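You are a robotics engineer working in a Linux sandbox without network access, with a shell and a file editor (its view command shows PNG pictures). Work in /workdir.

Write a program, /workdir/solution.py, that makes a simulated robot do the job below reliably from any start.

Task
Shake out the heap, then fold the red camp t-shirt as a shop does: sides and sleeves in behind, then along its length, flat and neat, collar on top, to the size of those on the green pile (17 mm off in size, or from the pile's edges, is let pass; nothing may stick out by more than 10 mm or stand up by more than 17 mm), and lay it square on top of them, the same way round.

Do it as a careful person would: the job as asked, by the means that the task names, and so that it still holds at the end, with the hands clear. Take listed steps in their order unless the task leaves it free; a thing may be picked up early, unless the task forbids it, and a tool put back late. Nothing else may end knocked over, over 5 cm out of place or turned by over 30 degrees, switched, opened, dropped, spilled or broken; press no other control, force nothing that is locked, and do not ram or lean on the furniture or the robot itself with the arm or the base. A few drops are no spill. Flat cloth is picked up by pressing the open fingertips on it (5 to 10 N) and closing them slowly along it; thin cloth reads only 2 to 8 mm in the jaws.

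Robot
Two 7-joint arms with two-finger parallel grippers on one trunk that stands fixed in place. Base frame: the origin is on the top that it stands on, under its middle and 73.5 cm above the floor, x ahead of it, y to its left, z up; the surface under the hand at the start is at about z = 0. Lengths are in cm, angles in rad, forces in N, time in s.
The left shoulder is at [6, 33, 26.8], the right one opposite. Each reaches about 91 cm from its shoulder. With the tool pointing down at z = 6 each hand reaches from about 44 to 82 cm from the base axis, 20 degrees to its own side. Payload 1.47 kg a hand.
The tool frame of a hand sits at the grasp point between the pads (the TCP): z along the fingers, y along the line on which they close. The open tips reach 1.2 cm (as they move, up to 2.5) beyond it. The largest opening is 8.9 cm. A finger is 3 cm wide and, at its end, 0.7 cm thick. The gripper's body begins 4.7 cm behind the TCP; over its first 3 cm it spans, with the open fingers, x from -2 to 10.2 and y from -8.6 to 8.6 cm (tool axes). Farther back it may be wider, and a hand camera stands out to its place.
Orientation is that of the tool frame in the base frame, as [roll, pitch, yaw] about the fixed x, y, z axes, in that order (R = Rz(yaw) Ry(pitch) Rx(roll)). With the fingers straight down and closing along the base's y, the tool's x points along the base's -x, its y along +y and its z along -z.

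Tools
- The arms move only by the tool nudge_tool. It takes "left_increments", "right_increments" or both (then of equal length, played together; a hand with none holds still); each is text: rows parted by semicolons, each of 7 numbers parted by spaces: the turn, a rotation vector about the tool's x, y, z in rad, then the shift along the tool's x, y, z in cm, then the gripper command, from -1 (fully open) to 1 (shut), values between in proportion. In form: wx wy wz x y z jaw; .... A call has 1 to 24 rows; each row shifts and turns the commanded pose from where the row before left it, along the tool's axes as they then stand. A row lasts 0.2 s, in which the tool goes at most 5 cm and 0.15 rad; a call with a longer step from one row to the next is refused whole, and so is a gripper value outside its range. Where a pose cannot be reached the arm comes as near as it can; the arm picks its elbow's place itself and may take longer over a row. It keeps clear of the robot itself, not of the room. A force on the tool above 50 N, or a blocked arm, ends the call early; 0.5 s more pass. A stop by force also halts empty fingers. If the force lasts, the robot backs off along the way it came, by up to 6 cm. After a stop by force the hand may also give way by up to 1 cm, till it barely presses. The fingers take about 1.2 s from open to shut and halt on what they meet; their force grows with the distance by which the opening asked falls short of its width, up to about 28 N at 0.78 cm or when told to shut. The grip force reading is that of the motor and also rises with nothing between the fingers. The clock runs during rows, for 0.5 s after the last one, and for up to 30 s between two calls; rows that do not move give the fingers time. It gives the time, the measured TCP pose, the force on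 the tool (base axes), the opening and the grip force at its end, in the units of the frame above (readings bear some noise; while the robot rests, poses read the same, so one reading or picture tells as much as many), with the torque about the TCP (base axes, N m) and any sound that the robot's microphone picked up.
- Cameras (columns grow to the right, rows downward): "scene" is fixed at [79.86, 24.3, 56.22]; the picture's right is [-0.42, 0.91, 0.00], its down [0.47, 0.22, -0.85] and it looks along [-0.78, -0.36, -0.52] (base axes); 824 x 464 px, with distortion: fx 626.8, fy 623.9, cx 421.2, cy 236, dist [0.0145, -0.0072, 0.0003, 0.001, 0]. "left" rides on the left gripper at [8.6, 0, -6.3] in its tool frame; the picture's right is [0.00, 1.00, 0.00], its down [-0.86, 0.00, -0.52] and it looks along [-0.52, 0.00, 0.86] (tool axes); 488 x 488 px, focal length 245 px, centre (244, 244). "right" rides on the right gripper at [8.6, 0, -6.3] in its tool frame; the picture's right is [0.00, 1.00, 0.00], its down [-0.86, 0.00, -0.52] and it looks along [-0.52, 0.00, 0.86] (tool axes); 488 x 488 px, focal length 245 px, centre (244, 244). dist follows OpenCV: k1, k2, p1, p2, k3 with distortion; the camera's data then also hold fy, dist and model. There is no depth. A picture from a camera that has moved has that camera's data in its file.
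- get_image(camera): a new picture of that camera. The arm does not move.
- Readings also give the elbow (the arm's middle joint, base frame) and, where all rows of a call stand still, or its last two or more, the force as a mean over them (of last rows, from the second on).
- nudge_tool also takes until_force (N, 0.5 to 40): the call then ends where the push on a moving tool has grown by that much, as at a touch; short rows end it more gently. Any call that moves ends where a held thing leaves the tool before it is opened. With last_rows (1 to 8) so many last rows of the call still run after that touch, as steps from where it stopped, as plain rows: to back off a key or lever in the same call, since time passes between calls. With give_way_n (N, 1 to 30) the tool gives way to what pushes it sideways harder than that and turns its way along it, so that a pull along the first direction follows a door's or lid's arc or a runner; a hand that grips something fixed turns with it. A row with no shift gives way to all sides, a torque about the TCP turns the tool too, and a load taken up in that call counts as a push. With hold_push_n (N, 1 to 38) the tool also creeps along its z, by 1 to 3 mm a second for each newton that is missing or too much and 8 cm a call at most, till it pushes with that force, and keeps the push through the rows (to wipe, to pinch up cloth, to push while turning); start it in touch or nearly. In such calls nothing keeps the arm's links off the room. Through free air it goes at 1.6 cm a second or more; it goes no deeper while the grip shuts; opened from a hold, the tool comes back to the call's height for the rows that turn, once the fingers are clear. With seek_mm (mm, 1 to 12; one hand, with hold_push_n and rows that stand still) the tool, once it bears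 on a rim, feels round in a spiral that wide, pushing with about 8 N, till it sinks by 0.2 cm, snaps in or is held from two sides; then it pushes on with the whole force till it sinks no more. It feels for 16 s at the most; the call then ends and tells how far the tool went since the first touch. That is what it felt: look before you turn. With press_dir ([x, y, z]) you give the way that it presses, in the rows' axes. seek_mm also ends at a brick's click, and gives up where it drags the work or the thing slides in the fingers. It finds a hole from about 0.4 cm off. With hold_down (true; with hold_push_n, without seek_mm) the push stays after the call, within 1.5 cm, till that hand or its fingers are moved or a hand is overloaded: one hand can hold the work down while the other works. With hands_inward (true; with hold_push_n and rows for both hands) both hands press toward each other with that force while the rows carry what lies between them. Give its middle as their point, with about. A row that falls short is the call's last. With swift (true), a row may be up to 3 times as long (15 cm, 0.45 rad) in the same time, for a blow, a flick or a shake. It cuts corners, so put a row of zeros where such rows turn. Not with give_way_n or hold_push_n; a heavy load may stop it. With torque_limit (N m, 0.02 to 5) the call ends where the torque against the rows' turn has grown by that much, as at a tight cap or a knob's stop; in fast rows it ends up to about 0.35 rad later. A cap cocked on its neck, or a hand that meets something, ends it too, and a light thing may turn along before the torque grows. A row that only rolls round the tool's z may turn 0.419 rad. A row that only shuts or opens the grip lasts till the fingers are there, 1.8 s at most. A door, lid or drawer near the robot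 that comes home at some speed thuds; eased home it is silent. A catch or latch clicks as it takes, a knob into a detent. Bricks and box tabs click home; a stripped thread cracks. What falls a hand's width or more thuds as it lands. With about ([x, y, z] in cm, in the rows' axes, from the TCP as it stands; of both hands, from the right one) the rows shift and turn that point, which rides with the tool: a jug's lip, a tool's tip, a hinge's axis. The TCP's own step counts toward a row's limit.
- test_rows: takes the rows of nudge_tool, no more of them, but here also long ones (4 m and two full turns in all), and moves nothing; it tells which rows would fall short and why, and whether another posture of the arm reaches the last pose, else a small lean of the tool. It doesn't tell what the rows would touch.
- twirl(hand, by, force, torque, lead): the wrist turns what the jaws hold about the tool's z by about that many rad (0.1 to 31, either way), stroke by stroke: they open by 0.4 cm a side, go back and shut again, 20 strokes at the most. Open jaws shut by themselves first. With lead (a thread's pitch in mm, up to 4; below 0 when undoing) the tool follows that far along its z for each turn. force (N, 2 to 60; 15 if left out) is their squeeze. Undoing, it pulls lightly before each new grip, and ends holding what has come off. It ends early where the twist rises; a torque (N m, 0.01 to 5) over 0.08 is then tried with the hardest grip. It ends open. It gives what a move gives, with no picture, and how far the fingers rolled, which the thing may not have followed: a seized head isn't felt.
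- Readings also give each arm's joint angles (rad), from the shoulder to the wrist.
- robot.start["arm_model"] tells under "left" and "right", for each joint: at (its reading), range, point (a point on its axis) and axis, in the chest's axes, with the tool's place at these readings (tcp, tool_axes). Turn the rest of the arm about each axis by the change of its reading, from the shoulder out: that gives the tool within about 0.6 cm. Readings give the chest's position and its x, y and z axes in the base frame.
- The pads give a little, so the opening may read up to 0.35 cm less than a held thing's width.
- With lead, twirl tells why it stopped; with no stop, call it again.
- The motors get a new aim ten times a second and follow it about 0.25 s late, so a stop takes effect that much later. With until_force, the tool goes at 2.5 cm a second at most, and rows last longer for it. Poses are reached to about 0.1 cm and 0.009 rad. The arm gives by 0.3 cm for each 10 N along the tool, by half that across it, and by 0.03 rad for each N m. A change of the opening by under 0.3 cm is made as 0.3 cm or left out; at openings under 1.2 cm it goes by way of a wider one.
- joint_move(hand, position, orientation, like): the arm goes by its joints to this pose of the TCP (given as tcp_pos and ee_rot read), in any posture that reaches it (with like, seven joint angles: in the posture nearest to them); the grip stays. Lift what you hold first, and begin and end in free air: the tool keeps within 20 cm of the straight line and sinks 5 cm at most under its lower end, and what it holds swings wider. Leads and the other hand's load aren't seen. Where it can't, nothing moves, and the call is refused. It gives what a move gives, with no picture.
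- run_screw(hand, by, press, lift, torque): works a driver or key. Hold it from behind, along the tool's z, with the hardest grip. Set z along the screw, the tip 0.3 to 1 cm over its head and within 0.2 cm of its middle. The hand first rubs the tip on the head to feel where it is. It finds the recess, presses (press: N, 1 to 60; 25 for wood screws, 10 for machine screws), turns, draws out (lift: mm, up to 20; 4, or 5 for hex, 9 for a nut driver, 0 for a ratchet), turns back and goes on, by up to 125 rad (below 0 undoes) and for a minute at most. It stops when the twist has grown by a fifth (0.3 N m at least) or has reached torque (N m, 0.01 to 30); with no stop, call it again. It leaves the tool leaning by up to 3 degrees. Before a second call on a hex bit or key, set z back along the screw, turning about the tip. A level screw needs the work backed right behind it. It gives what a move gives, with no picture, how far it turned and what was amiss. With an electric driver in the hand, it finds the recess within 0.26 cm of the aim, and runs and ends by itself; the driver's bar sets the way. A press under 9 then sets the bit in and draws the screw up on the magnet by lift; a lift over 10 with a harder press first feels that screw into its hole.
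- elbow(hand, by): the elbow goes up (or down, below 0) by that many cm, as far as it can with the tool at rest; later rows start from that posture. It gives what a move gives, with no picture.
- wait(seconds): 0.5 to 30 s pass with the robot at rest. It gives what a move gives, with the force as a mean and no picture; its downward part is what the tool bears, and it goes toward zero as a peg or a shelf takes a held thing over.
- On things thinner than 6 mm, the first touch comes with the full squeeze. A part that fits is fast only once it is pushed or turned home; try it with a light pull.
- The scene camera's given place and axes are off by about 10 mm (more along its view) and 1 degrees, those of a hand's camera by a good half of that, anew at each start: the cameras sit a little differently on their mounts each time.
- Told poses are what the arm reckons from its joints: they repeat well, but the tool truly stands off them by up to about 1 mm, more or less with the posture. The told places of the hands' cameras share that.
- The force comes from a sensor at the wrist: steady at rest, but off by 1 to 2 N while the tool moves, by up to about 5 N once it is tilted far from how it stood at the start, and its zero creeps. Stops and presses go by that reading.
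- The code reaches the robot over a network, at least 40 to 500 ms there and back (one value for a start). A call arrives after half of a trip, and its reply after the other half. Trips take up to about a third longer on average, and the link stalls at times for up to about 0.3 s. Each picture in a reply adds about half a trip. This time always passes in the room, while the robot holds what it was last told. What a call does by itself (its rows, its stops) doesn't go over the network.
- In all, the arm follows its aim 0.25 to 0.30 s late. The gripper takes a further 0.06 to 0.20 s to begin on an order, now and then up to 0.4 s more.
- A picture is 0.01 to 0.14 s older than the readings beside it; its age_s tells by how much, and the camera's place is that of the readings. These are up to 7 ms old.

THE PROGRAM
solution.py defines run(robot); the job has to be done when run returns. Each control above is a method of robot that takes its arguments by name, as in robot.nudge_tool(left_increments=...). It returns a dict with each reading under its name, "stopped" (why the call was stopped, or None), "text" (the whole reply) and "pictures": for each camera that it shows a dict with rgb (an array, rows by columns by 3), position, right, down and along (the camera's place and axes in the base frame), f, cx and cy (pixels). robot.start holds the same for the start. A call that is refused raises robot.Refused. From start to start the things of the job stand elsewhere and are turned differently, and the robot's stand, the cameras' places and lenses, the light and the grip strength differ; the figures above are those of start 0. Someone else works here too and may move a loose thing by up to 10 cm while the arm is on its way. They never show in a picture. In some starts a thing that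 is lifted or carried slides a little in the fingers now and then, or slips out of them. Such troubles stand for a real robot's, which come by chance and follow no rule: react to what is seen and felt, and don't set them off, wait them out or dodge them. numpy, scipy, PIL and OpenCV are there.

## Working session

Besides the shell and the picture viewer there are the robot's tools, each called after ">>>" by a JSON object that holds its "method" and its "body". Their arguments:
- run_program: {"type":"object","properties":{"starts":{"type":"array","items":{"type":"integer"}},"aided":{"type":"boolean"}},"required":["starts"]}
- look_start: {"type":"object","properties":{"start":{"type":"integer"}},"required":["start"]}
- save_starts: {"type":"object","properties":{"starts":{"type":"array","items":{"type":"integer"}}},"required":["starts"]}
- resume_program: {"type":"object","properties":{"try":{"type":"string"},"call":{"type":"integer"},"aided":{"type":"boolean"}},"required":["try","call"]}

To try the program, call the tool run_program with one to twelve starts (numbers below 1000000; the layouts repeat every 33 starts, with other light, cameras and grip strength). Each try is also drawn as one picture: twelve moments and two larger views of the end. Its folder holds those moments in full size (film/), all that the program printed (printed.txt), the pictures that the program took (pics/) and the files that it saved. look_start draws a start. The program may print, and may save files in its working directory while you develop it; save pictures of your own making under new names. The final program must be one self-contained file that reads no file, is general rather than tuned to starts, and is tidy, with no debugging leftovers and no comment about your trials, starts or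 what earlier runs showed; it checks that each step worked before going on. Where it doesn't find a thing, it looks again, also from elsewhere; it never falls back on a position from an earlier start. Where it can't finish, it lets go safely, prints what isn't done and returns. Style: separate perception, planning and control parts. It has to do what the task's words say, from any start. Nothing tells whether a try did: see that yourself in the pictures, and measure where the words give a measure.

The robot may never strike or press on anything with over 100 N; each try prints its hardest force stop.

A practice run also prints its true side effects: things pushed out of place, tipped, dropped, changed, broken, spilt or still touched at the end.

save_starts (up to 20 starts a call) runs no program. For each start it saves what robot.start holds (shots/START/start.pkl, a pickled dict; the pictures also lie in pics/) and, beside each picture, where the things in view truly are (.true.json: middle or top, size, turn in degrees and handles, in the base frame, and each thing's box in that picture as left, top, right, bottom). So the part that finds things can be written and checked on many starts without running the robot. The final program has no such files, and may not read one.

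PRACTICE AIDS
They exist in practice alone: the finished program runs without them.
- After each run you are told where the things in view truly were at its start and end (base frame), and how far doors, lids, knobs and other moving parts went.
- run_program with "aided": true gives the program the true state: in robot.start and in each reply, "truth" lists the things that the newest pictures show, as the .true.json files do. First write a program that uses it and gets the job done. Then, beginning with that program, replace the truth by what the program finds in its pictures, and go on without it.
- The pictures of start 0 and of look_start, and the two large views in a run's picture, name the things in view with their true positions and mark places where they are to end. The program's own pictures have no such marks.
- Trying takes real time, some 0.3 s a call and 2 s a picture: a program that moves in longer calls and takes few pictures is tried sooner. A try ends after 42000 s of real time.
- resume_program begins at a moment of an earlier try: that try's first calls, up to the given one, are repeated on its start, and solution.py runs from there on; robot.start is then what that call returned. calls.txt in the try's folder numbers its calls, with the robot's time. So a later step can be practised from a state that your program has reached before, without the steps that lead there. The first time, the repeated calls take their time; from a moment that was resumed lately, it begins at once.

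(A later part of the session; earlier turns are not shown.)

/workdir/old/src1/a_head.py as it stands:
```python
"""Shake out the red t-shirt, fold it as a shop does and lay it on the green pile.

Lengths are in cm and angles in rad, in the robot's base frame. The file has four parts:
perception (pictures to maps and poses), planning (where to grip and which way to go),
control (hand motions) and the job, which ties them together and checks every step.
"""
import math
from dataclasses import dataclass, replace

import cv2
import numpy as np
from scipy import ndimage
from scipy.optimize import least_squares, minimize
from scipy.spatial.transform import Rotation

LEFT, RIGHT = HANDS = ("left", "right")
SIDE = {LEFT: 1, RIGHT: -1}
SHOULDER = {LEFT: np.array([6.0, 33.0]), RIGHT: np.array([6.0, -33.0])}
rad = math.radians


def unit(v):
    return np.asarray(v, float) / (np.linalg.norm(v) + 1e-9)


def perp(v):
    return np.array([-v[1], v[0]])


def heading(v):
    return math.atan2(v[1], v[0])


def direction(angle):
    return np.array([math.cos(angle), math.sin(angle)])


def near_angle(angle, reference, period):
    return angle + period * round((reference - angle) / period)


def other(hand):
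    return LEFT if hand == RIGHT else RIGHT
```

```bash
cd /workdir && cat src/d2_moves* src/e_control*
```

```text
# ---------------------------------------------------------------- planning: grips and paths

CORNER_HANG, HEM_HANG = 32.0, 40.0  # how far the shirt hangs down from two far corners, and from its hem
PACKET_HANG, SCOOP = 16.4, rad(20)  # the packet is gripped this far from its fold, with the fingers leaning in
UNHOOK = [(0.7, 0.3), (1.5, 0.8), (4.5, 0.8), (5.0, 5.0)]  # how the fingers come out from under the packet


@dataclass
class Pinch:
    """Where the open fingers press on the cloth, and how far the hand travels while they shut."""
    xy: np.ndarray
    travel: np.ndarray
    yaw: float
    gap: float
    lean: np.ndarray
    hover: float
    floor: float = 0.0

    def above(self, hand, z):
        return pose_at(hand, self.xy, self.floor + z, self.yaw, self.gap, self.lean)

    def shut(self, hand):
        return self.above(hand, 0.3).shifted(self.travel, gap=0.0)


def edge_pinch(edge, inward, yaw, inset, hover=0.6, scoop=0.0):
    """The inner finger holds the cloth down while the outer one sweeps its edge up against it."""
    gap = inset + 1.5
    return Pinch(edge + inward * (inset - gap / 2), inward * (gap / 2 - 0.15), yaw, gap, inward * scoop, hover)


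def corner_pinch(hand, corner, yaw, depth, floor=0.0):
    """Both fingers gather the cloth behind a corner; a leaning hand closes where they stand level."""
    tip, inward = corner
    xy = tip + inward * (2.0 + depth)
    if np.linalg.norm(reach_lean(hand, [*xy, floor], NO_LEAN)) > rad(4):
        yaw = near_angle(easy_yaw(hand, xy), yaw, math.pi)
    return Pinch(xy, np.zeros(2), yaw, 4.0, NO_LEAN, 1.2, floor)


@dataclass
class Move:
    """Pinches, and the legs that follow from the poses in which the hands then are."""
    pinches: dict
    path: Callable

    def approach(self):
        return [{hand: pinch.above(hand, 13) for hand, pinch in self.pinches.items()},
                {hand: pinch.above(hand, pinch.hover + 3.5) for hand, pinch in self.pinches.items()},
                {"rows": 3, **{hand: pinch.above(hand, pinch.hover) for hand, pinch in self.pinches.items()}}]

    def preview(self):
        held = {hand: pinch.shut(hand) for hand, pinch in self.pinches.items()}
        return [self.approach()[0], held] + self.path(held)


def arc(held, ends, rise, steps=10):
    """Legs over half an ellipse from the held poses to the end poses, as a fold needs them."""
    def pose(hand, share):
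        start, end = held[hand], ends[hand]
        plain = start.blend(end, share)
        xy = start.xy + (end.xy - start.xy) * (1 - math.cos(math.pi * share)) / 2
        z = plain.tip[2] + rise * np.linalg.norm(end.xy - start.xy) / 2 * math.sin(math.pi * share)
        return pose_at(hand, xy, z, plain.yaw, 0.0, plain.lean)

    return [{hand: pose(hand, (i + 1) / steps) for hand in held} for i in range(steps)]


def line_yaws(places, site):
    """Yaws that close across the line between two places and keep the wrists in range on to the site."""
    line = heading(places[LEFT] - places[RIGHT])
    turn = near_angle(heading(perp(site.ahead)) - line, 0.0, 2 * math.pi)
    return {hand: near_angle(line, (easy_yaw(hand, xy) + easy_yaw(hand, site.at(SIDE[hand] * 16, 6)) - turn) / 2, math.pi)
            for hand, xy in places.items()}


def line_poses(site, held, width, along, z):
    """Both hands on a line across the site, turned along with the cloth that they hold."""
    across = heading(perp(site.ahead))
    turn = near_angle(across - heading(held[LEFT].xy - held[RIGHT].xy), 0.0, 2 * math.pi)
    poses = {}
    for hand in HANDS:
        yaw, easy = near_angle(across, held[hand].yaw + turn, math.pi), easy_yaw(hand, site.at(SIDE[hand] * 18, 12))
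        poses[hand] = pose_at(hand, site.at(SIDE[hand] * width / 2, along), z,
                              yaw if abs(yaw - easy) < 2.3 else near_angle(yaw, easy, math.pi))
    return poses


def hoist(site, hang):
    """The path that lifts what two hands hold until it hangs free over the site."""
    def path(held):
        width = np.linalg.norm(held[LEFT].xy - held[RIGHT].xy)
        return [{hand: moved(hand, pose, z=7) for hand, pose in held.items()},
                line_poses(site, held, width, 22, hang + 9)]

    return path


def lay_legs(site, held, width, hang):
    """Legs that lay the hanging cloth down toward the robot and draw it a little, to smooth it."""
    return [line_poses(site, held, width - less, along, z)
            for less, along, z in [(0.8, hang + 4, hang + 3), (0.8, hang, hang - 2), (0.8, 4, 3), (1.8, 0, 0.8)]]


def sweep_off(way):
    """How opening fingers leave an edge that they have laid down: how far out and how far up."""
    return [(-0.6, 0.0), (way, 0.0), (way + 1, 3.0)]


def corner_lifts(corners, site, hang, depth):
    """Ways to take two corners and hang the shirt from them."""
    corners = dict(zip(HANDS, sorted(corners, key=lambda corner: -site.local(corner[0])[0])))
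    yaws = line_yaws({hand: tip for hand, (tip, _) in corners.items()}, site)
    for turn in (0.0, 0.8, -0.8):
        yield Move({hand: corner_pinch(hand, corners[hand], yaws[hand] + turn * SIDE[hand], depth) for hand in HANDS},
                   hoist(site, hang))


def hem_lifts(cloth, hem, site, depth):
    """Ways to take the hem beside its corners and hang the shirt from it."""
    edges = {}
    for hand in HANDS:
        out = perp(hem.ahead) * SIDE[hand] * np.sign(hem.ahead @ site.ahead)
        edges[hand] = cloth.edge(cloth.edge(hem.at(0, 2), out) - 1.8 * out, -hem.ahead)
    yaws = line_yaws(edges, site)
    for flipped in ((), (RIGHT,), (LEFT,)):
        turned = {hand: yaw - (hand in flipped) * math.copysign(math.pi, yaw - easy_yaw(hand, edges[hand]))
                  for hand, yaw in yaws.items()}
        yield Move({hand: edge_pinch(edges[hand], hem.ahead, turned[hand], 2.2 + depth) for hand in HANDS},
                   hoist(site, HEM_HANG))


def bundle_lays(corner, site, depth, floor):
    """Ways for the right hand to take a corner, to lift it clear and to trail the shirt across the site."""
    easy = (easy_yaw(RIGHT, corner[0]) + easy_yaw(RIGHT, site.at(0, 14))) / 2
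    for turn in (0.0, 0.8, -0.8):
        def path(held):
            yaw = near_angle(heading(perp(site.ahead)), (held[RIGHT].yaw + 2 * easy) / 3, math.pi)
            return [{RIGHT: moved(RIGHT, held[RIGHT], z=14)}, {RIGHT: pose_at(RIGHT, site.at(8, 15), 56, yaw)}]

        yaw = near_angle(heading(corner[1]) + turn, easy, math.pi)
        yield Move({RIGHT: corner_pinch(RIGHT, corner, yaw, depth, floor)}, path)


def trail_legs(site, yaw):
    return [{RIGHT: pose_at(RIGHT, site.at(across, 15), z, yaw)} for across, z in [(30, 52), (-22, 5), (-30, 2)]]


def put_down_legs(hand, pose, site):
    """Legs that bring whatever one hand still holds back onto the table."""
    yaw = easy_yaw(hand, site.at(0, 15))
    return [{hand: moved(hand, pose, z=max(0.0, 30 - pose.tip[2]))}] + [
        {hand: pose_at(hand, site.at(SIDE[hand] * across, 15), z, yaw)} for across, z in [(-8, 54), (14, 3)]]


def tip_lifts(corner, holding, site, depth):
    """Ways for the left hand to take the far tip of what the right one holds, and to hang the shirt from both."""
    yaw = line_yaws({LEFT: corner[0], RIGHT: holding.xy}, site)[LEFT]
    for turn in (0.0, 0.8, -0.8):
        yield Move({LEFT: corner_pinch(LEFT, corner, yaw + turn, depth)},
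                   lambda held: hoist(site, CORNER_HANG)({**held, RIGHT: holding}))


def sleeve_pulls(cloth, spread, sides, depth):
    """Ways to draw tucked sleeves out to where they belong."""
    frame = spread.frame()

    def path(held):
        goals = {hand: spread.at(SIDE[hand] * 22.6, 30.6) for hand in held}
        return [{hand: pose_at(hand, pose.xy + share * (goals[hand] - pose.xy), z, pose.yaw) for hand, pose in held.items()}
                for share, z in [(0.35, 2.2), (1.0, 0.9)]]

    for camera in (frame.ahead, -frame.ahead):
        pinches = {}
        for hand in sides:
            out = frame.outward(hand)
            edge = cloth.edge(sleeve_tip(cloth, spread, hand) - 1.5 * frame.ahead, out, 0.8)
            inset = np.clip(abs(frame.local(edge)[0]) - HALF_WIDTH, 1.7, 2.2)
            pinches[hand] = edge_pinch(edge, -out, camera_yaw(hand, edge, camera), inset + depth)
        yield Move(pinches, path)


def side_folds(cloth, spread, side, half_width, depth):
    """Ways to fold one side and its sleeve over the back, the best one first."""
    frame = spread.frame()
    out, line = frame.outward(side), frame.at(SIDE[side] * half_width, 0)
    hem = cloth.edge(spread.at(SIDE[side] * HALF_WIDTH, 3.0), out)
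    sleeve = cloth.edge(spread.at(SIDE[side] * SLEEVE_TIP[0], SLEEVE_TIP[1] - 0.7), out, 0.8)
    for tilt in (1.0, 0.5, 0.0):
        for at_sleeve in (side, other(side)):
            # edge, inset, and at the end: height, slack and lean
            parts = {other(at_sleeve): (hem, 1.8, 1.6, 1.4, rad(30) * tilt),
                     at_sleeve: (sleeve, 2.2, 1.9, 0.6, rad(15) * tilt)}

            def path(held, parts=parts):
                ends = {hand: Pose(np.array([*(held[hand].xy + out * (2 * (line - held[hand].xy) @ out + slack)), z]),
                                   held[hand].yaw, out * lean, 0.0)
                        for hand, (_, _, z, slack, lean) in parts.items()}
                return arc(held, ends, 0.7)

            yield Move({hand: edge_pinch(edge, -out, camera_yaw(hand, edge, frame.ahead), inset + depth)
                        for hand, (edge, inset, *_) in parts.items()}, path)


def end_pinches(cloth, strip, end, inset):
    """Pinches at the two corners of the strip's collar end (1) or hem end (-1)."""
    way, pinches = end * strip.ahead, {}
    for hand in HANDS:
        out = strip.outward(hand)
        edge = cloth.edge(cloth.edge(strip.at(0, end * (strip.length / 2 - 5)), out) - 1.8 * out, way, 0.5)
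        pinches[hand] = edge_pinch(edge, -way, camera_yaw(hand, edge, out), inset, hover=1.2)
    return pinches


def strip_draws(cloth, strip, way, depth):
    """Ways to draw the strip in by its hem, so that its shoulders come onto the table."""
    hem = strip.at(0, -strip.length / 2)
    for aside in (0.0, 0.5, 1.0):
        shift = -way * strip.ahead - [0, np.clip(hem[1], -way, way) * aside]
        yield Move(end_pinches(cloth, strip, -1, 2.2 + depth),
                   lambda held, shift=shift: [{hand: moved(hand, pose, shift, 0.5) for hand, pose in held.items()}])


def length_folds(cloth, strip, length, depth):
    """Ways to fold the collar end over the hem so that the packet has the given length."""
    ahead, pinches = strip.ahead, end_pinches(cloth, strip, 1, 3.0 + depth)
    overshoot = 2 * length - strip.length + 0.5
    hem = strip.at(0, -strip.length / 2)
    least = next(draw for draw in range(40) if (hem + draw * ahead)[0] > 19)
    for draw in (least, least + 4, least + 8):
        for tilt in (rad(20), rad(10)):
            def path(held, draw=draw, tilt=tilt):
                held = {hand: moved(hand, pose, ahead * draw, 1.0 if draw else 0.0) for hand, pose in held.items()}
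                ends = {}
                for hand, pose in held.items():
                    across, along = strip.local(pose.xy - ahead * draw)
                    end = strip.at(across, draw - along - overshoot)
                    ends[hand] = Pose(np.array([*end, 2.0]), pose.yaw, ahead * tilt, 0.0)
                return [held] + arc(held, ends, 0.8, 14)

            yield Move(pinches, path)


def carry_poses(frame, packet, held, along, z, pitch, roll):
    """The hands as they gripped the packet, were it at frame and shifted along it; their wrists stay apart."""
    turn = near_angle(heading(frame.ahead) - heading(packet.ahead), 0.0, 2 * math.pi)
    lean, poses = frame.ahead * pitch + perp(frame.ahead) * roll, {}
    for hand in (LEFT, RIGHT):
        wanted = lean - frame.outward(hand) * SCOOP
        xy = frame.at(*(packet.local(held[hand].xy) + [0, along]))
        poses[hand] = pose_at(hand, xy, z, held[hand].yaw + turn, 0.0, wanted)
        lean = lean + poses[hand].lean - wanted
    return poses


def packet_lifts(cloth, packet, depth):
    """Ways to scoop up the packet by its sides, near the collar, and to let it hang."""
    def path(held):
        return [carry_poses(packet, packet, held, along, z, 0, 0) for along, z in
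                [(5, 8), (PACKET_HANG - 3, PACKET_HANG - 1), (PACKET_HANG - 3, PACKET_HANG + 10)]]

    for pitch in (0, -8, 8):
        pinches = {}
        for hand in HANDS:
            out = packet.outward(hand)
            edge = cloth.edge(packet.at(0, packet.length / 2 - PACKET_HANG), out)
            pinch = edge_pinch(edge, -out, camera_yaw(hand, edge, packet.ahead), 2.8 + depth, 1.8, SCOOP)
            pinches[hand] = replace(pinch, lean=pinch.lean + packet.ahead * rad(pitch))
        yield Move(pinches, path)


def stackings(packet, held, pile):
    """Paths that lay the hanging packet on the pile, from its fold on; held is where it was gripped."""
    for pitch in (0, -15, 15, -30):
        for roll in (0, -15, 15):
            yield [carry_poses(pile, packet, held, along, PILE_TOP + z, rad(pitch), rad(roll)) for along, z in
                   [(PACKET_HANG - 0.5, PACKET_HANG + 4), (PACKET_HANG - 0.5, PACKET_HANG + 1), (2.5, 5.4), (0.5, 1.3)]]


# ---------------------------------------------------------------- control

WIDEST = 8.9


class Arms:
    """Moves the hands through poses and notices stops and poses that were not reached."""

    def __init__(self, robot):
        self.robot, self.reply = robot, robot.start
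        self.asked = {hand: self.gap(hand) if self.gap(hand) > 1.5 else 0.0 for hand in HANDS}

    def gap(self, hand):
        return self.reply[hand + "_finger_gap"]

    def force(self, hand):
        return np.array(self.reply[hand + "_wrist_force"], float)

    def pose(self, hand):
        """The measured pose, with the opening that was last asked for."""
        axes = Rotation.from_euler("xyz", self.reply[hand + "_ee_rot"]).as_matrix()
        tip = np.array(self.reply[hand + "_tcp_pos"], float) + FINGER * axes[:, 2]
        lean = unit(axes[:2, 2]) * math.acos(min(1.0, -axes[2, 2]))
        wound = easy_yaw(hand, tip) + SIDE[hand] * self.reply[hand + "_joint angles"][6]
        yaw = near_angle(heading(-(leaning(lean).T @ axes)[:2, 0]), wound, 2 * math.pi)
        return Pose(tip, yaw, lean, self.asked[hand])

    def poses(self, hands):
        return {hand: self.pose(hand) for hand in hands}

    def track(self, legs, step, turn):
        """Each hand's poses, row by row. A leg maps hands to poses and may name its least "rows"."""
        track = {hand: [self.pose(hand)] for hand in HANDS if any(hand in leg for leg in legs)}
        for leg in legs:
            spans = {hand: (poses[-1], leg.get(hand, poses[-1])) for hand, poses in track.items()}
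            rows = max([leg.get("rows", 1)] + [a.rows_to(b, step, turn) for a, b in spans.values()])
            for hand, (a, b) in spans.items():
                track[hand] += [a.blend(b, (i + 1) / rows) for i in range(rows)]
        return track

    @staticmethod
    def increments(track, first, last):
        def row(a, b):
            axes = a.axes()
            numbers = [*Rotation.from_matrix(axes.T @ b.axes()).as_rotvec(), *(axes.T @ (b.tcp() - a.tcp())),
                       np.clip(1 - 2 * b.gap / WIDEST, -1, 1)]
            return " ".join(f"{number:.5f}" for number in numbers)

        return {hand + "_increments": ";".join(map(row, poses[first:last], poses[first + 1:last + 1]))
                for hand, poses in track.items()}

    def can_reach(self, legs):
        track = self.track([{hand: leg[hand] for hand in HANDS if hand in leg} for leg in legs], 200.0, 1.6)
        reply = self.robot.test_rows(**self.increments(track, 0, 24))
        return not any("fall short" in key for key in reply)

    def move(self, legs, step=4.6, turn=0.14, slack=1.5, **options):
        """Runs the legs; returns False where until_force ended them."""
        track = self.track(legs, step, turn)
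        count = len(next(iter(track.values()))) - 1
        share = math.ceil(count / math.ceil(count / 24))
        for first in range(0, count, share):
            last = min(first + share, count)
            try:
                self.reply = self.robot.nudge_tool(**self.increments(track, first, last), **options)
            except self.robot.Refused as refusal:
                raise Setback(str(refusal)) from refusal
            self.asked.update({hand: poses[last].gap for hand, poses in track.items()})
            if self.reply["stopped"]:
                if "until_force" in options and "left the tool" not in self.reply["stopped"]:
                    return False
                raise Setback(self.reply["stopped"])
            for hand, poses in track.items():
                if np.linalg.norm(self.pose(hand).tip - poses[last].tip) > slack:
                    raise Setback(f"the {hand} hand did not reach its place")
        return True

    def picture(self, hand):
        return self.robot.get_image(camera=hand)["pictures"][hand]


class Hands(Arms):
    """The gestures with cloth: pinching, carrying, shaking, stretching and letting go."""

    def shut(self):
        return [hand for hand in HANDS if self.asked[hand] == 0]

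    def empty(self):
        return [hand for hand in self.shut() if self.gap(hand) < 0.12]

    def travel(self, leg):
        """Takes the free hands up and on to the given poses; the others of them wait aside."""
        free = self.poses(hand for hand in HANDS if hand not in self.shut())
        low = {hand: risen(hand, pose) for hand, pose in free.items() if pose.tip[2] < 13}
        if low:
            self.move([low], slack=math.inf)
        leg = {hand: leg.get(hand) or parked(hand, pose.yaw) for hand, pose in free.items()}
        if any(self.pose(hand).rows_to(pose, 1.0, 0.05) > 1 for hand, pose in leg.items()):
            self.move([leg], slack=math.inf)

    def first_reachable(self, options, legs_of):
        for option in options:
            if self.can_reach(legs_of(option)):
                return option
        raise Setback("the arms do not reach")

    def take(self, moves):
        """Pinches the cloth for the first move that is within reach, and gives that move's path."""
        move = self.first_reachable(moves, Move.preview)
        approach = move.approach()
        approach[0].update({hand: parked(hand, self.pose(hand).yaw) for hand in HANDS
                            if hand not in move.pinches and hand not in self.shut()})
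        self.move(approach[:1], slack=math.inf)
        self.move(approach[1:])
        now = self.poses(move.pinches)
        shut = {hand: pose.shifted(move.pinches[hand].travel, gap=0.0) for hand, pose in now.items()}
        self.move([{"rows": 3, **now}, {"rows": 6, **shut}, {"rows": 1}], hold_push_n=6, slack=math.inf)
        held = self.poses(move.pinches)
        if self.empty():
            self.open(held)
            raise Miss("the fingers did not get hold of the cloth")
        return move.path(held)

    def carry(self, legs, **options):
        finished = self.move(legs, **{"slack": 4.0, **options})
        if self.empty():
            raise Setback("the shirt slipped out of the fingers")
        return finished

    def shake(self, stroke):
        up = self.poses(self.shut())
        down = {hand: moved(hand, pose, z=-stroke) for hand, pose in up.items()}
        self.carry([down, {"rows": 1}, up, {"rows": 1}] * 2, step=14.0, turn=0.4, swift=True)

    def width(self):
        return float(np.linalg.norm(self.pose(LEFT).xy - self.pose(RIGHT).xy))

    def stretch(self, widest):
        """Parts the hands until the cloth between them is just taut, or to the given width."""
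        across, slack_forces = unit(self.pose(LEFT).xy - self.pose(RIGHT).xy), self.force(RIGHT) - self.force(LEFT)
        for _ in range(4):
            pull = (self.force(RIGHT) - self.force(LEFT) - slack_forces)[:2] @ across / 2
            spare = (widest - self.width()) / 2
            if pull > 0.8 or spare < 0.2:
                break
            self.carry([{hand: moved(hand, pose, SIDE[hand] * spare * across) for hand, pose in self.poses(HANDS).items()}],
                       step=0.4, until_force=1.8)
        return self.width()

    def open(self, hands):
        """Opens the fingers where they are and lifts them off."""
        now = self.poses(hands)
        self.move([{"rows": 3, **{hand: pose.shifted(z=0.2, gap=3.0) for hand, pose in now.items()}},
                   {hand: moved(hand, pose, z=3.0, gap=3.0) for hand, pose in now.items()}], step=1.6, slack=math.inf)

    def release(self, ways, steps):
        """Opens the fingers a little and takes them off the cloth, each hand its own way."""
        now = self.poses(ways)
        legs = [{hand: pose.shifted(out * ways[hand], up, gap=2.0) for hand, pose in now.items()} for out, up in steps]
        self.move([{"rows": 3, **legs[0]}] + legs[1:], step=1.6, slack=math.inf)
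```

```bash
cd /workdir && cat src/f_job*
```

```text
# ---------------------------------------------------------------- the job

ATTEMPTS = 14
ROUNDING = np.array([0.5, 0.8])  # a folded shirt is this much wider and longer than its top looks


class Job:
    """The steps of the job. Each begins with a look that checks what the step before has left."""

    def __init__(self, robot):
        self.hands = Hands(robot)
        self.mounts = self.table = self.room = self.airing = self.folding = self.spread = None
        self.places = {}
        self.leeway = 1.0

    # looking

    def survey(self):
        pictures = []
        for leg in SURVEY:
            self.hands.travel(leg)
            pictures += [(hand, self.hands.picture(hand)) for hand in HANDS]
        self.mounts = calibrate(pictures)
        views = [View(hand, picture, self.mounts[hand]) for hand, picture in pictures]
        self.table = find_table(views)
        for colour in ("red", "green"):
            found = filter(None, (find_cloth(view, 4.0, colour, grow(self.table, 3)) for view in views))
            best = max(found, key=lambda cloth: (cloth.whole, area(cloth.mask)), default=None)
            self.places[colour] = best.middle() if best else np.array(LOOKOUTS[0], float)

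    def look(self, xy, height, turn):
        hand = LEFT if xy[1] > 14 or RIGHT in self.hands.shut() else RIGHT
        self.hands.travel({hand: view_pose((*xy, height), SIDE[hand] * math.pi + turn)})
        return View(hand, self.hands.picture(hand), self.mounts[hand])

    def seek(self, colour, z, height, turn=0.0):
        """Finds a shirt from straight above, where it was last or else from other places."""
        for xy in [self.places[colour]] + LOOKOUTS:
            cloth = find_cloth(self.look(xy, height, turn), z, colour, grow(self.table, 6))
            for _ in range(2):
                if cloth and not (cloth.whole and np.linalg.norm(cloth.middle() - xy) < height / 7):
                    xy = cloth.middle()
                    cloth = find_cloth(self.look(xy, height, turn), z, colour, grow(self.table, 6))
            if cloth:
                self.places[colour] = np.asarray(xy, float)
                return cloth
        raise Lost(f"no {colour} cloth is to be seen on the table")

    def shirt(self, site, z, height=58.0):
        return self.seek("red", z, height, heading(site.ahead))

    def locate_pile(self):
        for turn in (0.0, 0.6, -0.6):
            cloth = self.seek("green", PILE_TOP - 0.6, 50.0, turn)
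            if cloth.whole and 280 < area(cloth.mask) < 520 and area(cloth.printed) > 25:
                box = cloth.folded_box()
                width, length = ROUNDING + [box.width, box.length]
                self.room = Room(self.table, replace(box, width=width, length=length))
                return
        raise Setback("the top of the green pile is not in full view")

    def flat_shirt(self, sides=HANDS):
        """The shirt as it lies on its front at the folding site, and how much of its outline is in place."""
        cloth = self.shirt(self.folding, 0.5)
        share = 0.0
        hem = self.spread.frame() if self.spread else find_hem(cloth, -self.folding.ahead)
        if cloth.shows_front():
            raise Setback("the shirt lies on its back")
        if hem:
            self.spread, share = fit_spread(cloth, hem, self.table, sides)
        return cloth, share

    def demand(self, what, error, limit):
        """Asks for neatness; after each refusal the next folding is judged a little more mildly."""
        print(f"{what}: {error:.1f} cm off")
        if error > limit * self.leeway:
            self.leeway += 0.15
            raise Setback(f"{what} is not neat enough")

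    # opening out

    def persist(self, step, *arguments):
        """Repeats a step whose pinch has missed, each time deeper into the cloth."""
        for depth in (0.0, 0.5, 1.0):
            try:
                return step(*arguments, depth)
            except Miss:
                continue
        raise Setback("the fingers do not get hold of the cloth")

    def trail(self, depth):
        """Lifts the shirt by one tip, shakes it and trails it over the table. Tells whether that was a true corner."""
        cloth = self.shirt(self.airing, 1.0)
        corner, floor = self.room.first_grip(cloth, self.airing)
        self.hands.carry(self.hands.take(bundle_lays(corner, self.airing, depth, floor)))
        self.hands.shake(12.0)
        self.hands.carry(trail_legs(self.airing, self.hands.pose(RIGHT).yaw), slack=10.0)
        self.places["red"] = self.airing.at(-4, 15)
        return area(cloth.mask) > 750

    def take_far_tip(self, depth):
        holding = self.hands.pose(RIGHT)
        view = self.look(self.airing.at(10, 15), 50.0, heading(self.airing.ahead))
        cloth = find_cloth(view, 0.6, "red", grow(self.table, 6))
        if not cloth:
            raise Setback("the shirt has not come along")
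        corner = cloth.corner(lambda points: np.linalg.norm(points - holding.xy, axis=1))
        self.hands.carry(self.hands.take(tip_lifts(corner, holding, self.airing, depth)))

    def take_sleeves(self, depth):
        """The draped shirt's farthest tip is a sleeve; of its near corners the other sleeve is the farther from it."""
        cloth = self.shirt(self.airing, 0.6)
        far = cloth.corner(lambda points: self.airing.local(points)[:, 1] + 0.3 * np.abs(self.airing.local(points)[:, 0]))
        ends = [cloth.corner(lambda points: points @ (self.airing.outward(hand) - 0.5 * self.airing.ahead)) for hand in HANDS]
        near = max(ends, key=lambda end: np.linalg.norm(end[0] - far[0]))
        self.hands.carry(self.hands.take(corner_lifts([far, near], self.airing, CORNER_HANG, depth)))

    def take_hem(self, site, outward, depth):
        cloth = self.shirt(site, 0.6)
        hem = find_hem(cloth, outward)
        if not hem:
            raise Setback("the hem does not lie free")
        self.hands.carry(self.hands.take(hem_lifts(cloth, hem, self.folding, depth)))

    def drape(self, site, widest, hang):
        """Stretches and shakes the shirt that hangs from both hands, and lays it down toward the robot."""
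        width = self.hands.stretch(widest)
        if width < 0.85 * widest:
            raise Setback("the hands do not hold the shirt by its corners")
        self.hands.shake(7.0)
        self.hands.carry(lay_legs(site, self.hands.poses(HANDS), width, hang), step=3.6, slack=6.0)
        self.hands.release({hand: -site.ahead for hand in HANDS}, sweep_off(2.5))
        self.places["red"], self.spread = site.at(0, hang / 2), None

    def open_out(self):
        """From any state to one in which the hem lies free on the far side."""
        if not self.persist(self.trail):
            self.hands.release({RIGHT: self.airing.outward(RIGHT)}, sweep_off(2.0))
            self.persist(self.trail)
        self.persist(self.take_far_tip)
        self.drape(self.airing, 47.0, CORNER_HANG)
        cloth = self.shirt(self.airing, 0.6)
        if not find_hem(cloth, self.airing.ahead):
            if cloth.shows_front():
                raise Setback("the shirt would come to lie on its back")
            self.persist(self.take_sleeves)
            self.drape(self.airing, 47.0, CORNER_HANG)

    def lay_flat(self):
        self.persist(self.take_hem, self.airing, self.airing.ahead)
        for again in (True, True, False):
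            self.drape(self.folding, 28.8, HEM_HANG)
            share = self.flat_shirt()[1]
            print(f"laid out: {share:.2f} of the outline is in place")
            if share > 0.85:
                return
            if again:
                self.persist(self.take_hem, self.folding, -self.folding.ahead)
        raise Setback("the shirt does not lie flat")

    def pull_sleeves(self, depth):
        for _ in range(4):
            cloth, _ = self.flat_shirt()
            tucked = [side for side in HANDS if not sleeve_is_out(cloth, self.spread, side)]
            if not tucked:
                return
            self.hands.carry(self.hands.take(sleeve_pulls(cloth, self.spread, tucked, depth)), step=1.2)
            self.hands.release({side: self.spread.frame().outward(side) for side in tucked}, sweep_off(3.0))
        raise Setback("a sleeve stays tucked in")

    # folding

    def fold_side(self, side, depth):
        half = self.room.pile.width / 2
        cloth, _ = self.flat_shirt(HANDS if side == RIGHT else [LEFT])
        if side == LEFT:
            self.demand("the first side", side_error(cloth, self.spread.frame(), RIGHT, half), 1.5)
        self.hands.carry(self.hands.take(side_folds(cloth, self.spread, side, half, depth)), step=3.5)
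        self.hands.release({hand: -self.spread.frame().outward(side) for hand in HANDS}, sweep_off(2.2))

    def strip(self):
        cloth = self.shirt(self.folding, 0.8)
        strip = cloth.box(self.spread.frame().ahead, rad(20))
        self.demand("the width", abs(strip.width - self.room.pile.width), 1.8)
        return cloth, strip

    def draw_in(self, depth):
        """Where the shoulders hang over the table's edge, draws the strip back."""
        cloth, strip = self.strip()
        hem = strip.at(0, -strip.length / 2)
        shoulders = np.array([hem + (LENGTH - 2) * strip.ahead + 7.5 * strip.outward(hand) for hand in HANDS])
        overhang = -sample(self.room.to_edge, shoulders).min()
        if overhang > 1.0:
            self.hands.carry(self.hands.take(strip_draws(cloth, strip, overhang + 1.0, depth)), step=1.5)
            self.hands.release({hand: -strip.ahead for hand in HANDS}, sweep_off(2.0))

    def fold_length(self, depth):
        cloth, strip = self.strip()
        self.hands.carry(self.hands.take(length_folds(cloth, strip, self.room.pile.length, depth)), step=3.5)
        self.places["red"] = (self.hands.pose(LEFT).xy + self.hands.pose(RIGHT).xy) / 2 + 8 * strip.ahead
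        self.hands.release({hand: -strip.ahead for hand in HANDS}, sweep_off(4.0))

    def packet(self, z):
        cloth = self.seek("red", z, 40.5 + z)
        if not cloth.shows_front():
            raise Setback("the shirt's front is not on top")
        packet, pile = cloth.folded_box(), self.room.pile
        self.demand("the size", max(abs(packet.width - pile.width), abs(packet.length - pile.length)), 1.6)
        return cloth, packet

    def stack(self, depth):
        self.locate_pile()
        cloth, packet = self.packet(1.5)
        lift = self.hands.take(packet_lifts(cloth, packet, depth))
        held, pile = self.hands.poses(HANDS), self.room.pile
        self.hands.carry(lift, step=3.5)
        legs = self.hands.first_reachable(stackings(packet, held, pile), list)
        self.places["red"] = pile.centre
        self.hands.carry(legs[:2], step=3.0)
        self.hands.carry(legs[2:], step=2.0)
        self.hands.release({hand: pile.outward(hand) for hand in HANDS}, UNHOOK)

    def inspect(self):
        packet, pile = self.packet(PILE_TOP + 1.5)[1], self.room.pile
        corners = np.array([[1, 1], [1, -1], [-1, 1], [-1, -1]]) / 2
        errors = [pile.local(packet.at(*corner * [packet.width, packet.length])) - corner * [pile.width, pile.length]
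                  for corner in corners]
        self.demand("the place on the pile", np.abs(errors).max(), 1.6)

    # the whole

    def attempt(self):
        if not self.room:
            self.locate_pile()
        self.airing, self.folding = self.room.airing_site(), self.room.folding_site()
        self.open_out()
        self.lay_flat()
        self.persist(self.pull_sleeves)
        for side in (RIGHT, LEFT):
            self.persist(self.fold_side, side)
        self.persist(self.draw_in)
        self.persist(self.fold_length)
        self.persist(self.stack)
        self.inspect()

    def put_down(self):
        """Lays down what the hands still hold and takes them clear."""
        holding = [hand for hand in self.hands.shut() if hand not in self.hands.empty()]
        carrier = next((hand for hand in holding[::-1] if self.hands.pose(hand).tip[2] > 14), None)
        for _ in range(3):
            try:
                others = [hand for hand in self.hands.shut() if hand != carrier]
                if others:
                    self.hands.open(others)
                self.hands.travel({})
                if carrier in self.hands.shut():
                    self.hands.move(put_down_legs(carrier, self.hands.pose(carrier), self.airing), slack=math.inf)
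                    self.hands.open([carrier])
                    self.places["red"] = self.airing.at(0, 15)
                return self.hands.travel({})
            except Setback as setback:
                print("While letting go:", setback)


def run(robot):
    job = Job(robot)
    try:
        job.survey()
        for _ in range(ATTEMPTS):
            try:
                job.attempt()
            except Setback as setback:
                print("Starting again:", setback)
                job.put_down()
            else:
                job.put_down()
                print("The red shirt lies folded on the green pile.")
                return
        print("Not done: the red shirt does not lie neatly folded on the green pile.")
    except (Lost, Setback) as trouble:
        job.put_down()
        print(f"Not done, the shirt is not folded and stacked: {trouble}.")
```

```bash
cd /workdir && for f in spy wrap cap db sv mock h0 h1; do echo "=== $f"; cat dev/$f.py; done; cat mk.sh; ls; ls tries 2>/dev/null | head -50; nproc
```

```text
=== spy
import pickle as _pk, time as _tm, sys as _sys
class Spy:
    "development wrapper: logs calls and truth to files"
    def __init__(s,robot):
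        s.r=robot; s.start=robot.start; s.Refused=robot.Refused; s.n=0; s.t0=_tm.time(); s.f=open("log.txt","w"); s.rec=[]; s.truth=None; s.pile=None; s.notes={}
        s.take(robot.start); s.rec.append(dict(n=0,kind="start",truth=robot.start.get("truth"),notes=s.notes))
    def take(s,rep):
        for t in rep.get("truth") or []:
            if "red" in t["name"]: s.truth=t
            if "green" in t["name"] and t["centre"][2]>3: s.pile=t
    def log(s,*a): s.f.write(" ".join(map(str,a))+"\n"); s.f.flush()
    def tag(s):
        f=_sys._getframe(2); names=[]
        while f and f.f_code.co_name!="run":
            if f.f_code.co_name not in("move","picture","<listcomp>","<dictcomp>","<genexpr>"): names.append(f.f_code.co_name)
            f=f.f_back
        return "/".join(names[:2][::-1])
    def __getattr__(s,name):
        fn=getattr(s.r,name)
        def call(**kw):
            rep=fn(**kw); s.n+=1; s.take(rep); tag=s.tag()
            if name=="get_image":
                s.log(f"[{s.n}] look {kw['camera']} {tag}",s.truth and [s.truth[k] for k in("own_corners","neck","lies_open","top_z")])
                s.rec.append(dict(n=s.n,kind="look",tag=tag,cam=kw["camera"],truth=rep.get("truth")))
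                _pk.dump(s.rec,open("rec.pkl","wb"))
            elif name=="test_rows":
                s.log(f"[{s.n}] test {tag}",*[k[0]+" "+v[v.find("("):][:110] for k,v in rep.items() if "fall short" in k])
            elif "t" in rep:
                s.log(f"[{s.n}] {tag} t={rep['t']} real={_tm.time()-s.t0:.0f}",*[f"| {h[0]} {[round(x,1) for x in rep[h+'_tcp_pos']]} F{rep[h+'_wrist_force']} g{rep[h+'_finger_gap']} e{rep[h+'_elbow'][2]:.0f}".replace(", ",",") for h in ("left","right")],
                      "STOP "+str(rep["stopped"])[:150] if rep["stopped"] else "",*[l[:220] for l in rep["text"].split("\n") if "short" in l or "sound" in l or "slid" in l])
            return rep
        return call
=== wrap
_run, _Job = run, Job
class Cap(Exception): pass
class Job(_Job):
    def survey(s):
        super().survey(); r=s.hands.robot
        r.notes.update(mounts=s.mounts,table=np.packbits(s.table))
    def attempt(s):
        try: super().attempt()
        finally:
            if s.room: s.hands.robot.notes.update(pile=vars(s.room.pile),airing=vars(s.airing),folding=vars(s.folding))
    def shirt(s,*a,**k):
        if s.hands.reply["t"]>CAP: raise Cap
        return super().shirt(*a,**k)
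def run(robot):
    global print
    robot=Spy(robot); print=lambda *a: robot.log("##",*a)
    try: _run(robot)
    except Cap: print("CAP")
    except Exception:
        import traceback; print("CRASH",traceback.format_exc())
    finally: _pk.dump(robot.rec,open("rec.pkl","wb"))
=== cap
CAP=340
=== db
from sh import *
def every(pattern,skip=('survey',)):
    for d in sorted(glob.glob('/workdir/runs/'+pattern)):
        rec=pickle.load(open(d+'/rec.pkl','rb')); N=rec[0].get('notes',{}); last=None
        if 'table' not in N: continue
        T=np.unpackbits(N['table']).reshape(MAP_SHAPE)>0; calls={}
        for f,r,t in looks(d):
            if r['cam']=='scene' or any(s in r['tag'] for s in skip) or not t or t['own_corners']==last: continue
            v=View(r['cam'],load(f),N['mounts'][r['cam']])
            if v.eye[2]<54: continue
            c=find_cloth(v,0.6,'red',grow(T,6))
            if c is None or not c.whole: continue
            last=t['own_corners']; yield d.split('/')[-1].replace('start','')+'#'+str(r['n']),v,c,t,T,N
=== sv
from sh import *
"calibrated top views of runs: sv.py COLS WIDTH run[:first[:last]] ..."
cols=int(sys.argv[1]); ims=[]
for a in sys.argv[2:]:
    d,*rg=a.split(':'); d='/workdir/runs/'+d.replace('_','_start'); lo,hi=([int(x) for x in rg]+[0,9999][len(rg):])
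    rec=pickle.load(open(d+'/rec.pkl','rb')); M=rec[0].get('notes',{}).get('mounts'); L=list(looks(d))
    for i,(f,r,t) in enumerate(L):
        lab=d.split('start')[-1]+' #'+str(r['n'])
        if 'survey' in r['tag'] or not lo<=r['n']<=hi: continue
        if i+1<len(L) and L[i+1][1]['n']<=r['n']+2 and L[i+1][1]['tag']==r['tag'] and r['cam']!='scene' and t and L[i+1][2] and L[i+1][2]['own_corners']==t['own_corners'] and not os.environ.get('ALL'): continue
        if r['cam']=='scene':
            im=cv2.imread(f); im=cv2.resize(im,(600,338)); im=np.pad(im,((0,202),(0,0),(0,0))); cv2.putText(im,lab,(5,22),0,0.7,(255,255,255),2); ims.append(im); continue
        v=View(r['cam'],load(f),M[r['cam']])
        if v.axes[2,2]>-0.6 or v.eye[2]<35:
            im=np.pad(cv2.resize(cv2.imread(f),(540,540)),((0,0),(0,60),(0,0))); cv2.putText(im,lab,(5,22),0,0.7,(255,255,255),2); ims.append(im); continue
        if 'pile' in r['tag']: continue
        im=top(v,t,lab) if v.eye[2]>48.5 else top(v,t,lab,half=(16.2,18),res=0.06,z=6.6 if t and t['top_z']>6.5 else 1.8)
        g=[q for q in r['truth'] or [] if 'green' in q['name'] and q['centre'][2]>3]
        if g and v.eye[2]<48.5:
            B=Box(np.array(g[0]['centre'][:2]),direction(rad(g[0]['yaw']+90)),18.9,22.9)
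            Q=np.array([B.at(a*9.45,b*11.45) for a,b in((1,1),(1,-1),(-1,-1),(-1,1))])
            cv2.polylines(im,[((Q-v.eye[:2]+[16.2,18])[:,::-1]/0.06).round().astype(np.int32)],True,(255,255,0),1)
        ims.append(im)
mont(ims,cols,min(600,1900//cols),'/workdir/dev/m.png')
=== mock
import sys,pickle; sys.path.insert(0,'/workdir')
import solution as S; from solution import *
L=pickle.load(open('/workdir/dev/layouts.pkl','rb')); l=L[int(sys.argv[1])]
class Mock:
    class Refused(Exception): pass
    def __init__(s):
        s.start=pickle.load(open('/workdir/shots/8/start.pkl','rb')); s.rep={k:v for k,v in s.start.items()}; s.t=0
    def nudge_tool(s,**k):
        r=dict(s.rep); r['stopped']=None; r['text']=''; r['t']=s.t
        for h in HANDS:
            if h+'_increments' not in k: continue
            R=Rotation.from_euler('xyz',r[h+'_ee_rot']).as_matrix(); p=np.array(r[h+'_tcp_pos'],float); j=list(r[h+'_joint angles']); rows=k[h+'_increments'].split(';'); assert len(rows)<=24
            for row in rows:
                v=np.array(row.split(),float); m=3 if k.get('swift') else 1
                assert np.linalg.norm(v[3:6])<=5*m and np.linalg.norm(v[:3])<=.15*m,(row,k)
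                a=heading(p[:2]-SHOULDER[h]); p=p+R@v[3:6]; R=R@Rotation.from_rotvec(v[:3]).as_matrix(); j[6]+=SIDE[h]*(-v[2]-(heading(p[:2]-SHOULDER[h])-a))
            r[h+'_tcp_pos']=list(p); r[h+'_ee_rot']=Rotation.from_matrix(R).as_euler('xyz'); r[h+'_joint angles']=j; r[h+'_finger_gap']=max(0.3,(1-v[6])/2*8.9)
        s.t+=len(rows)*.2+.7; s.rep=r
        f=sys._getframe(1); n=[]
        while f: n.append(f.f_code.co_name); f=f.f_back
        if '-v' in sys.argv: print(f"{s.t:.0f}",'/'.join(n[1:4][::-1]),len(rows),*[(np.round(r[h+'_tcp_pos']).tolist(),round(r[h+'_joint angles'][6],1)) for h in HANDS])
        return r
    def test_rows(s,**k): return {}
    def get_image(s,camera): return {"pictures":{camera:s.start['pictures'][camera]}}
def poly(F,pts,white=None):
    m=np.zeros(MAP_SHAPE,np.uint8); cv2.fillPoly(m,[to_cell(np.array([F.at(*p) for p in pts])).round().astype(np.int32)],1)
    return Cloth(m>0,distance_map(F.at(*white))<4 if white else m>9,True)
P=Box(l["pile"][0],-l["pile"][1],*l["pile"][2:]); rect=lambda w,a,b:[[w,a],[w,b],[-w,b],[-w,a]]
def survey(s):
    s.table=np.unpackbits(l['table']).reshape(MAP_SHAPE)>0; s.mounts={h:np.zeros(6) for h in HANDS}; s.places={"red":np.array([40,-5.]),"green":P.centre}
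    for leg in SURVEY: s.hands.travel(leg)
Job.survey=survey; cnt={}
def fc(view,z,colour,within):
    f=sys._getframe(1); n=[]
    while f:
        n.append(f.f_code.co_name)
        if 'self' in f.f_locals and isinstance(f.f_locals['self'],Job): J=f.f_locals['self']; loc=f.f_locals if f.f_code.co_name=='fold_side' else locals().get('loc',{})
        f=f.f_back
    if colour=='green': return poly(P,rect(9,-10.8,10.8),(0,4))
    A,F=J.airing,J.folding
    if 'trail' in n or 'take_far_tip' in n: return poly(A,[[18,15],[0,22],[-28,15],[0,8]])
    if 'take_sleeves' in n or 'open_out' in n: return poly(A,[[24,-1],[-25,-1],[-14,27],[6,19]])
    if 'take_hem' in n: return poly(Frame(A.at(0,31),-A.ahead),OUTLINE)
    if 'inspect' in n: return poly(P,rect(9.3,-11,11),(0,4))
    if 'packet' in n: return poly(F,rect(9.3,-4,18.3),(0,12))
    if 'strip' in n: return poly(F,rect(9.3,-2,39))
    if 'pull_sleeves' in n:
        cnt['p']=cnt.get('p',0)+1
        if cnt['p']==1: return poly(F,np.clip(OUTLINE,[-19,-9],[19,99])-[0,2])
    if loc.get('side')==LEFT: return poly(F,np.clip(OUTLINE,[-9.3,-9],[99,99])-[0,2])
    return poly(F,OUTLINE-[0,2])
S.find_cloth=fc; S.ATTEMPTS=2
run(Mock())
=== h0
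MOUNTS8={'left':np.array([0,-.0044,.0016,.2877,.2195,-.5161]),'right':np.array([-.0017,-.0061,0,.4196,.4761,-.4492])}
def arc(now,c,n,zend,shorts,k,tilt,steps,spin=None):
    legs=[]
    for f in np.arange(1,steps+1)/steps:
        a=math.pi*f; leg={}
        for h,p in now.items():
            d=(c-p.tip[:2])@n; short=shorts[h]
            leg[h]=pose_at(h,p.tip[:2]+n*(2*d-short)*(1-math.cos(a))/2,p.tip[2]+(zend[h]-p.tip[2])*f+k*d*math.sin(a),p.yaw+(spin[h]*f if spin else 0),0,p.lean*(1-f)-n*rad(tilt[h])*f)
        legs.append(leg)
    return legs
def fold_over(G,hands,c,n,zend,short,tilt,k=0.7,steps=10,sweep=2.5,spin=None):
    now=G.A.poses(hands)
    for share in (1,0.5,0):
        legs=arc(now,c,n,zend,short,k,{h:t*share for h,t in tilt.items()},steps,spin)
        if G.A.can_reach(legs): break
    G.A.move(legs,step=3.5)
    G.release({h:n for h in hands},sweep)
def side_folds(G,S,mid,look=True):
    m=G.shirt(mid); S=fit_spread(m,np.array([1.,0]),dense(OUTLINE))[0]
    for hs in (RIGHT,LEFT):
        if hs==LEFT: m=G.shirt(mid)
        s=SIDE[hs]; hh=other(hs); v=unit(S.axes[1]); o=perp(v)*s
        e1=edge_at(m,S.at(s*15.6,3.0),o); e2=edge_at(m,S.at(s*24,31.3),o,0.8)
        G.pinch({hh:(e1,-o,side_yaw(hh,e1,o,v)),hs:(e2,-o,side_yaw(hs,e2,o,v))},inset=1.8)
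        fold_over(G,HANDS,S.at(0,21)+o*9.2,-o,{hh:1.6,hs:1.9},{hh:1.6,hs:0.7},{hh:30,hs:15},sweep=2.2)
    return S
=== h1
def run(robot):
    robot=Spy(robot); G=Rig(robot); A=G.A; R,L=RIGHT,LEFT; G.mounts=MOUNTS8; robot.notes["mounts"]=G.mounts
    mid=(34,-6); m=G.shirt(mid); S=fit_spread(m,np.array([1.,0]),dense(OUTLINE))[0]; v=unit(S.axes[1])
    for h in (R,L):
        s=SIDE[h]; o=perp(v)*s
        for e,zend,short,tilt in ((edge_at(m,S.at(s*15.6,3.0),o),1.6,1.2,30),(edge_at(m,S.at(s*24,31.3),o,0.8),1.9,0.3,15)):
            G.pinch({h:(e,-o,side_yaw(h,e,o,v))},inset=1.8,lean={h:-o*rad(5)})
            fold_over(G,[h],S.at(0,21)+o*9.2,-o,{h:zend},{h:short},{h:tilt},sweep=2.2,steps=8)
        m=G.shirt(mid,plane=0.8)
    B=fit_box(m,v,rad(10)); robot.log("strip",B); v=B.up; u=perp(v); g={}
    for h in HANDS:
        o=u*SIDE[h]; p=edge_at(m,B.at(0,16),o)-o*1.7; e=edge_at(m,p,v,0.5); g[h]=(e,-v,side_yaw(h,e,v,o)); robot.log("edge",B.local(e))
    G.pinch(g,inset=2.9,gap=4.4,hover=1.2,lean={h:-v*rad(6) for h in HANDS}); now=A.poses(HANDS); legs=[]
    for f in np.arange(1,15)/14:
        leg={}
        for h,p in now.items():
            q=B.local(p.tip[:2]); end=B.at(q[0],-B.length/2+0.4); d=np.linalg.norm(end-p.tip[:2])/2
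            leg[h]=pose_at(h,p.tip[:2]+(end-p.tip[:2])*(1-math.cos(math.pi*f))/2,p.tip[2]+(2.0-p.tip[2])*f+0.8*d*math.sin(math.pi*f),p.yaw,0,p.lean*(1-f)+v*rad(20)*f)
        legs.append(leg)
    A.move(legs,step=3.5); A.picture(R); A.picture(L)
    G.release({h:-v for h in HANDS},4)
    P=find_pile(G.look((50,38),50,L),G.table); robot.notes["pile"]=vars(P)
    m=G.shirt((26,-5),42,plane=1.5); B=fit_box(m,-v,rad(10)); robot.log("packet",B); v=-B.up; u=perp(v); g={}
    tilt=rad(20)
    for h in HANDS:
        o=u*SIDE[h]; e=edge_at(m,B.at(0,-B.length/2+16.9),o); g[h]=(e,-o,side_yaw(h,e,o,v)); robot.log("edge",B.local(e))
    G.pinch(g,inset=2.8,gap=4.4,hover=1.8,lean={h:g[h][1]*tilt for h in HANDS}); now=A.poses(HANDS)
    w=np.linalg.norm(now[L].tip-now[R].tip); c=(now[L].tip+now[R].tip)[:2]/2; hang=(B.at(0,-B.length/2)-c)@v
    robot.log("w",w,"hang",hang)
    def both(c,z,ahead,lean=0):
        turn=near_angle(heading(ahead)-heading(v),0,2*math.pi)
        return {h:pose_at(h,c+perp(ahead)*SIDE[h]*w/2,z,now[h].yaw+turn,0,ahead*lean-perp(ahead)*SIDE[h]*tilt) for h in HANDS}
    a=-P.up; far=P.at(0,-B.length/2+0.5)
    A.move([both(c+v*5,8,v),both(c+v*(hang-3),hang-1,v),both(c+v*(hang-3),hang+10,v)],step=3.5)
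    A.picture("scene")
    legs=[both(far-a*1.0,hang+9,a),both(far-a*1.0,hang+6,a),both(far-a*(hang-2),10.5,a),both(far-a*hang,6.4,a)]
    A.move(legs[:2],step=3,slack=4); A.move(legs[2:],step=2.0,slack=4)
    now=A.poses(HANDS); out={h:perp(a)*SIDE[h] for h in HANDS}
    A.move([{**{h:p.shifted(out[h]*0.7,0.3,gap=2.) for h,p in now.items()},"rows":3},{h:p.shifted(out[h]*1.5,0.8,gap=2.) for h,p in now.items()},{h:p.shifted(out[h]*4.5,0.8,gap=2.) for h,p in now.items()},{h:p.shifted(out[h]*5,5,gap=2.) for h,p in now.items()}],step=1.6,slack=9)
    G.look(P.centre,42,L); A.picture("scene")
#!/bin/bash
cd /workdir; cat src/a_head.py src/b_maps.py src/c_things.py src/d*.py src/e*.py $(ls src/f*.py 2>/dev/null) "$@" > solution.py && python3 -m py_compile solution.py && date
__pycache__
dev
mk.sh
old
pics
runs
shots
solution.py
src
start0
2
```

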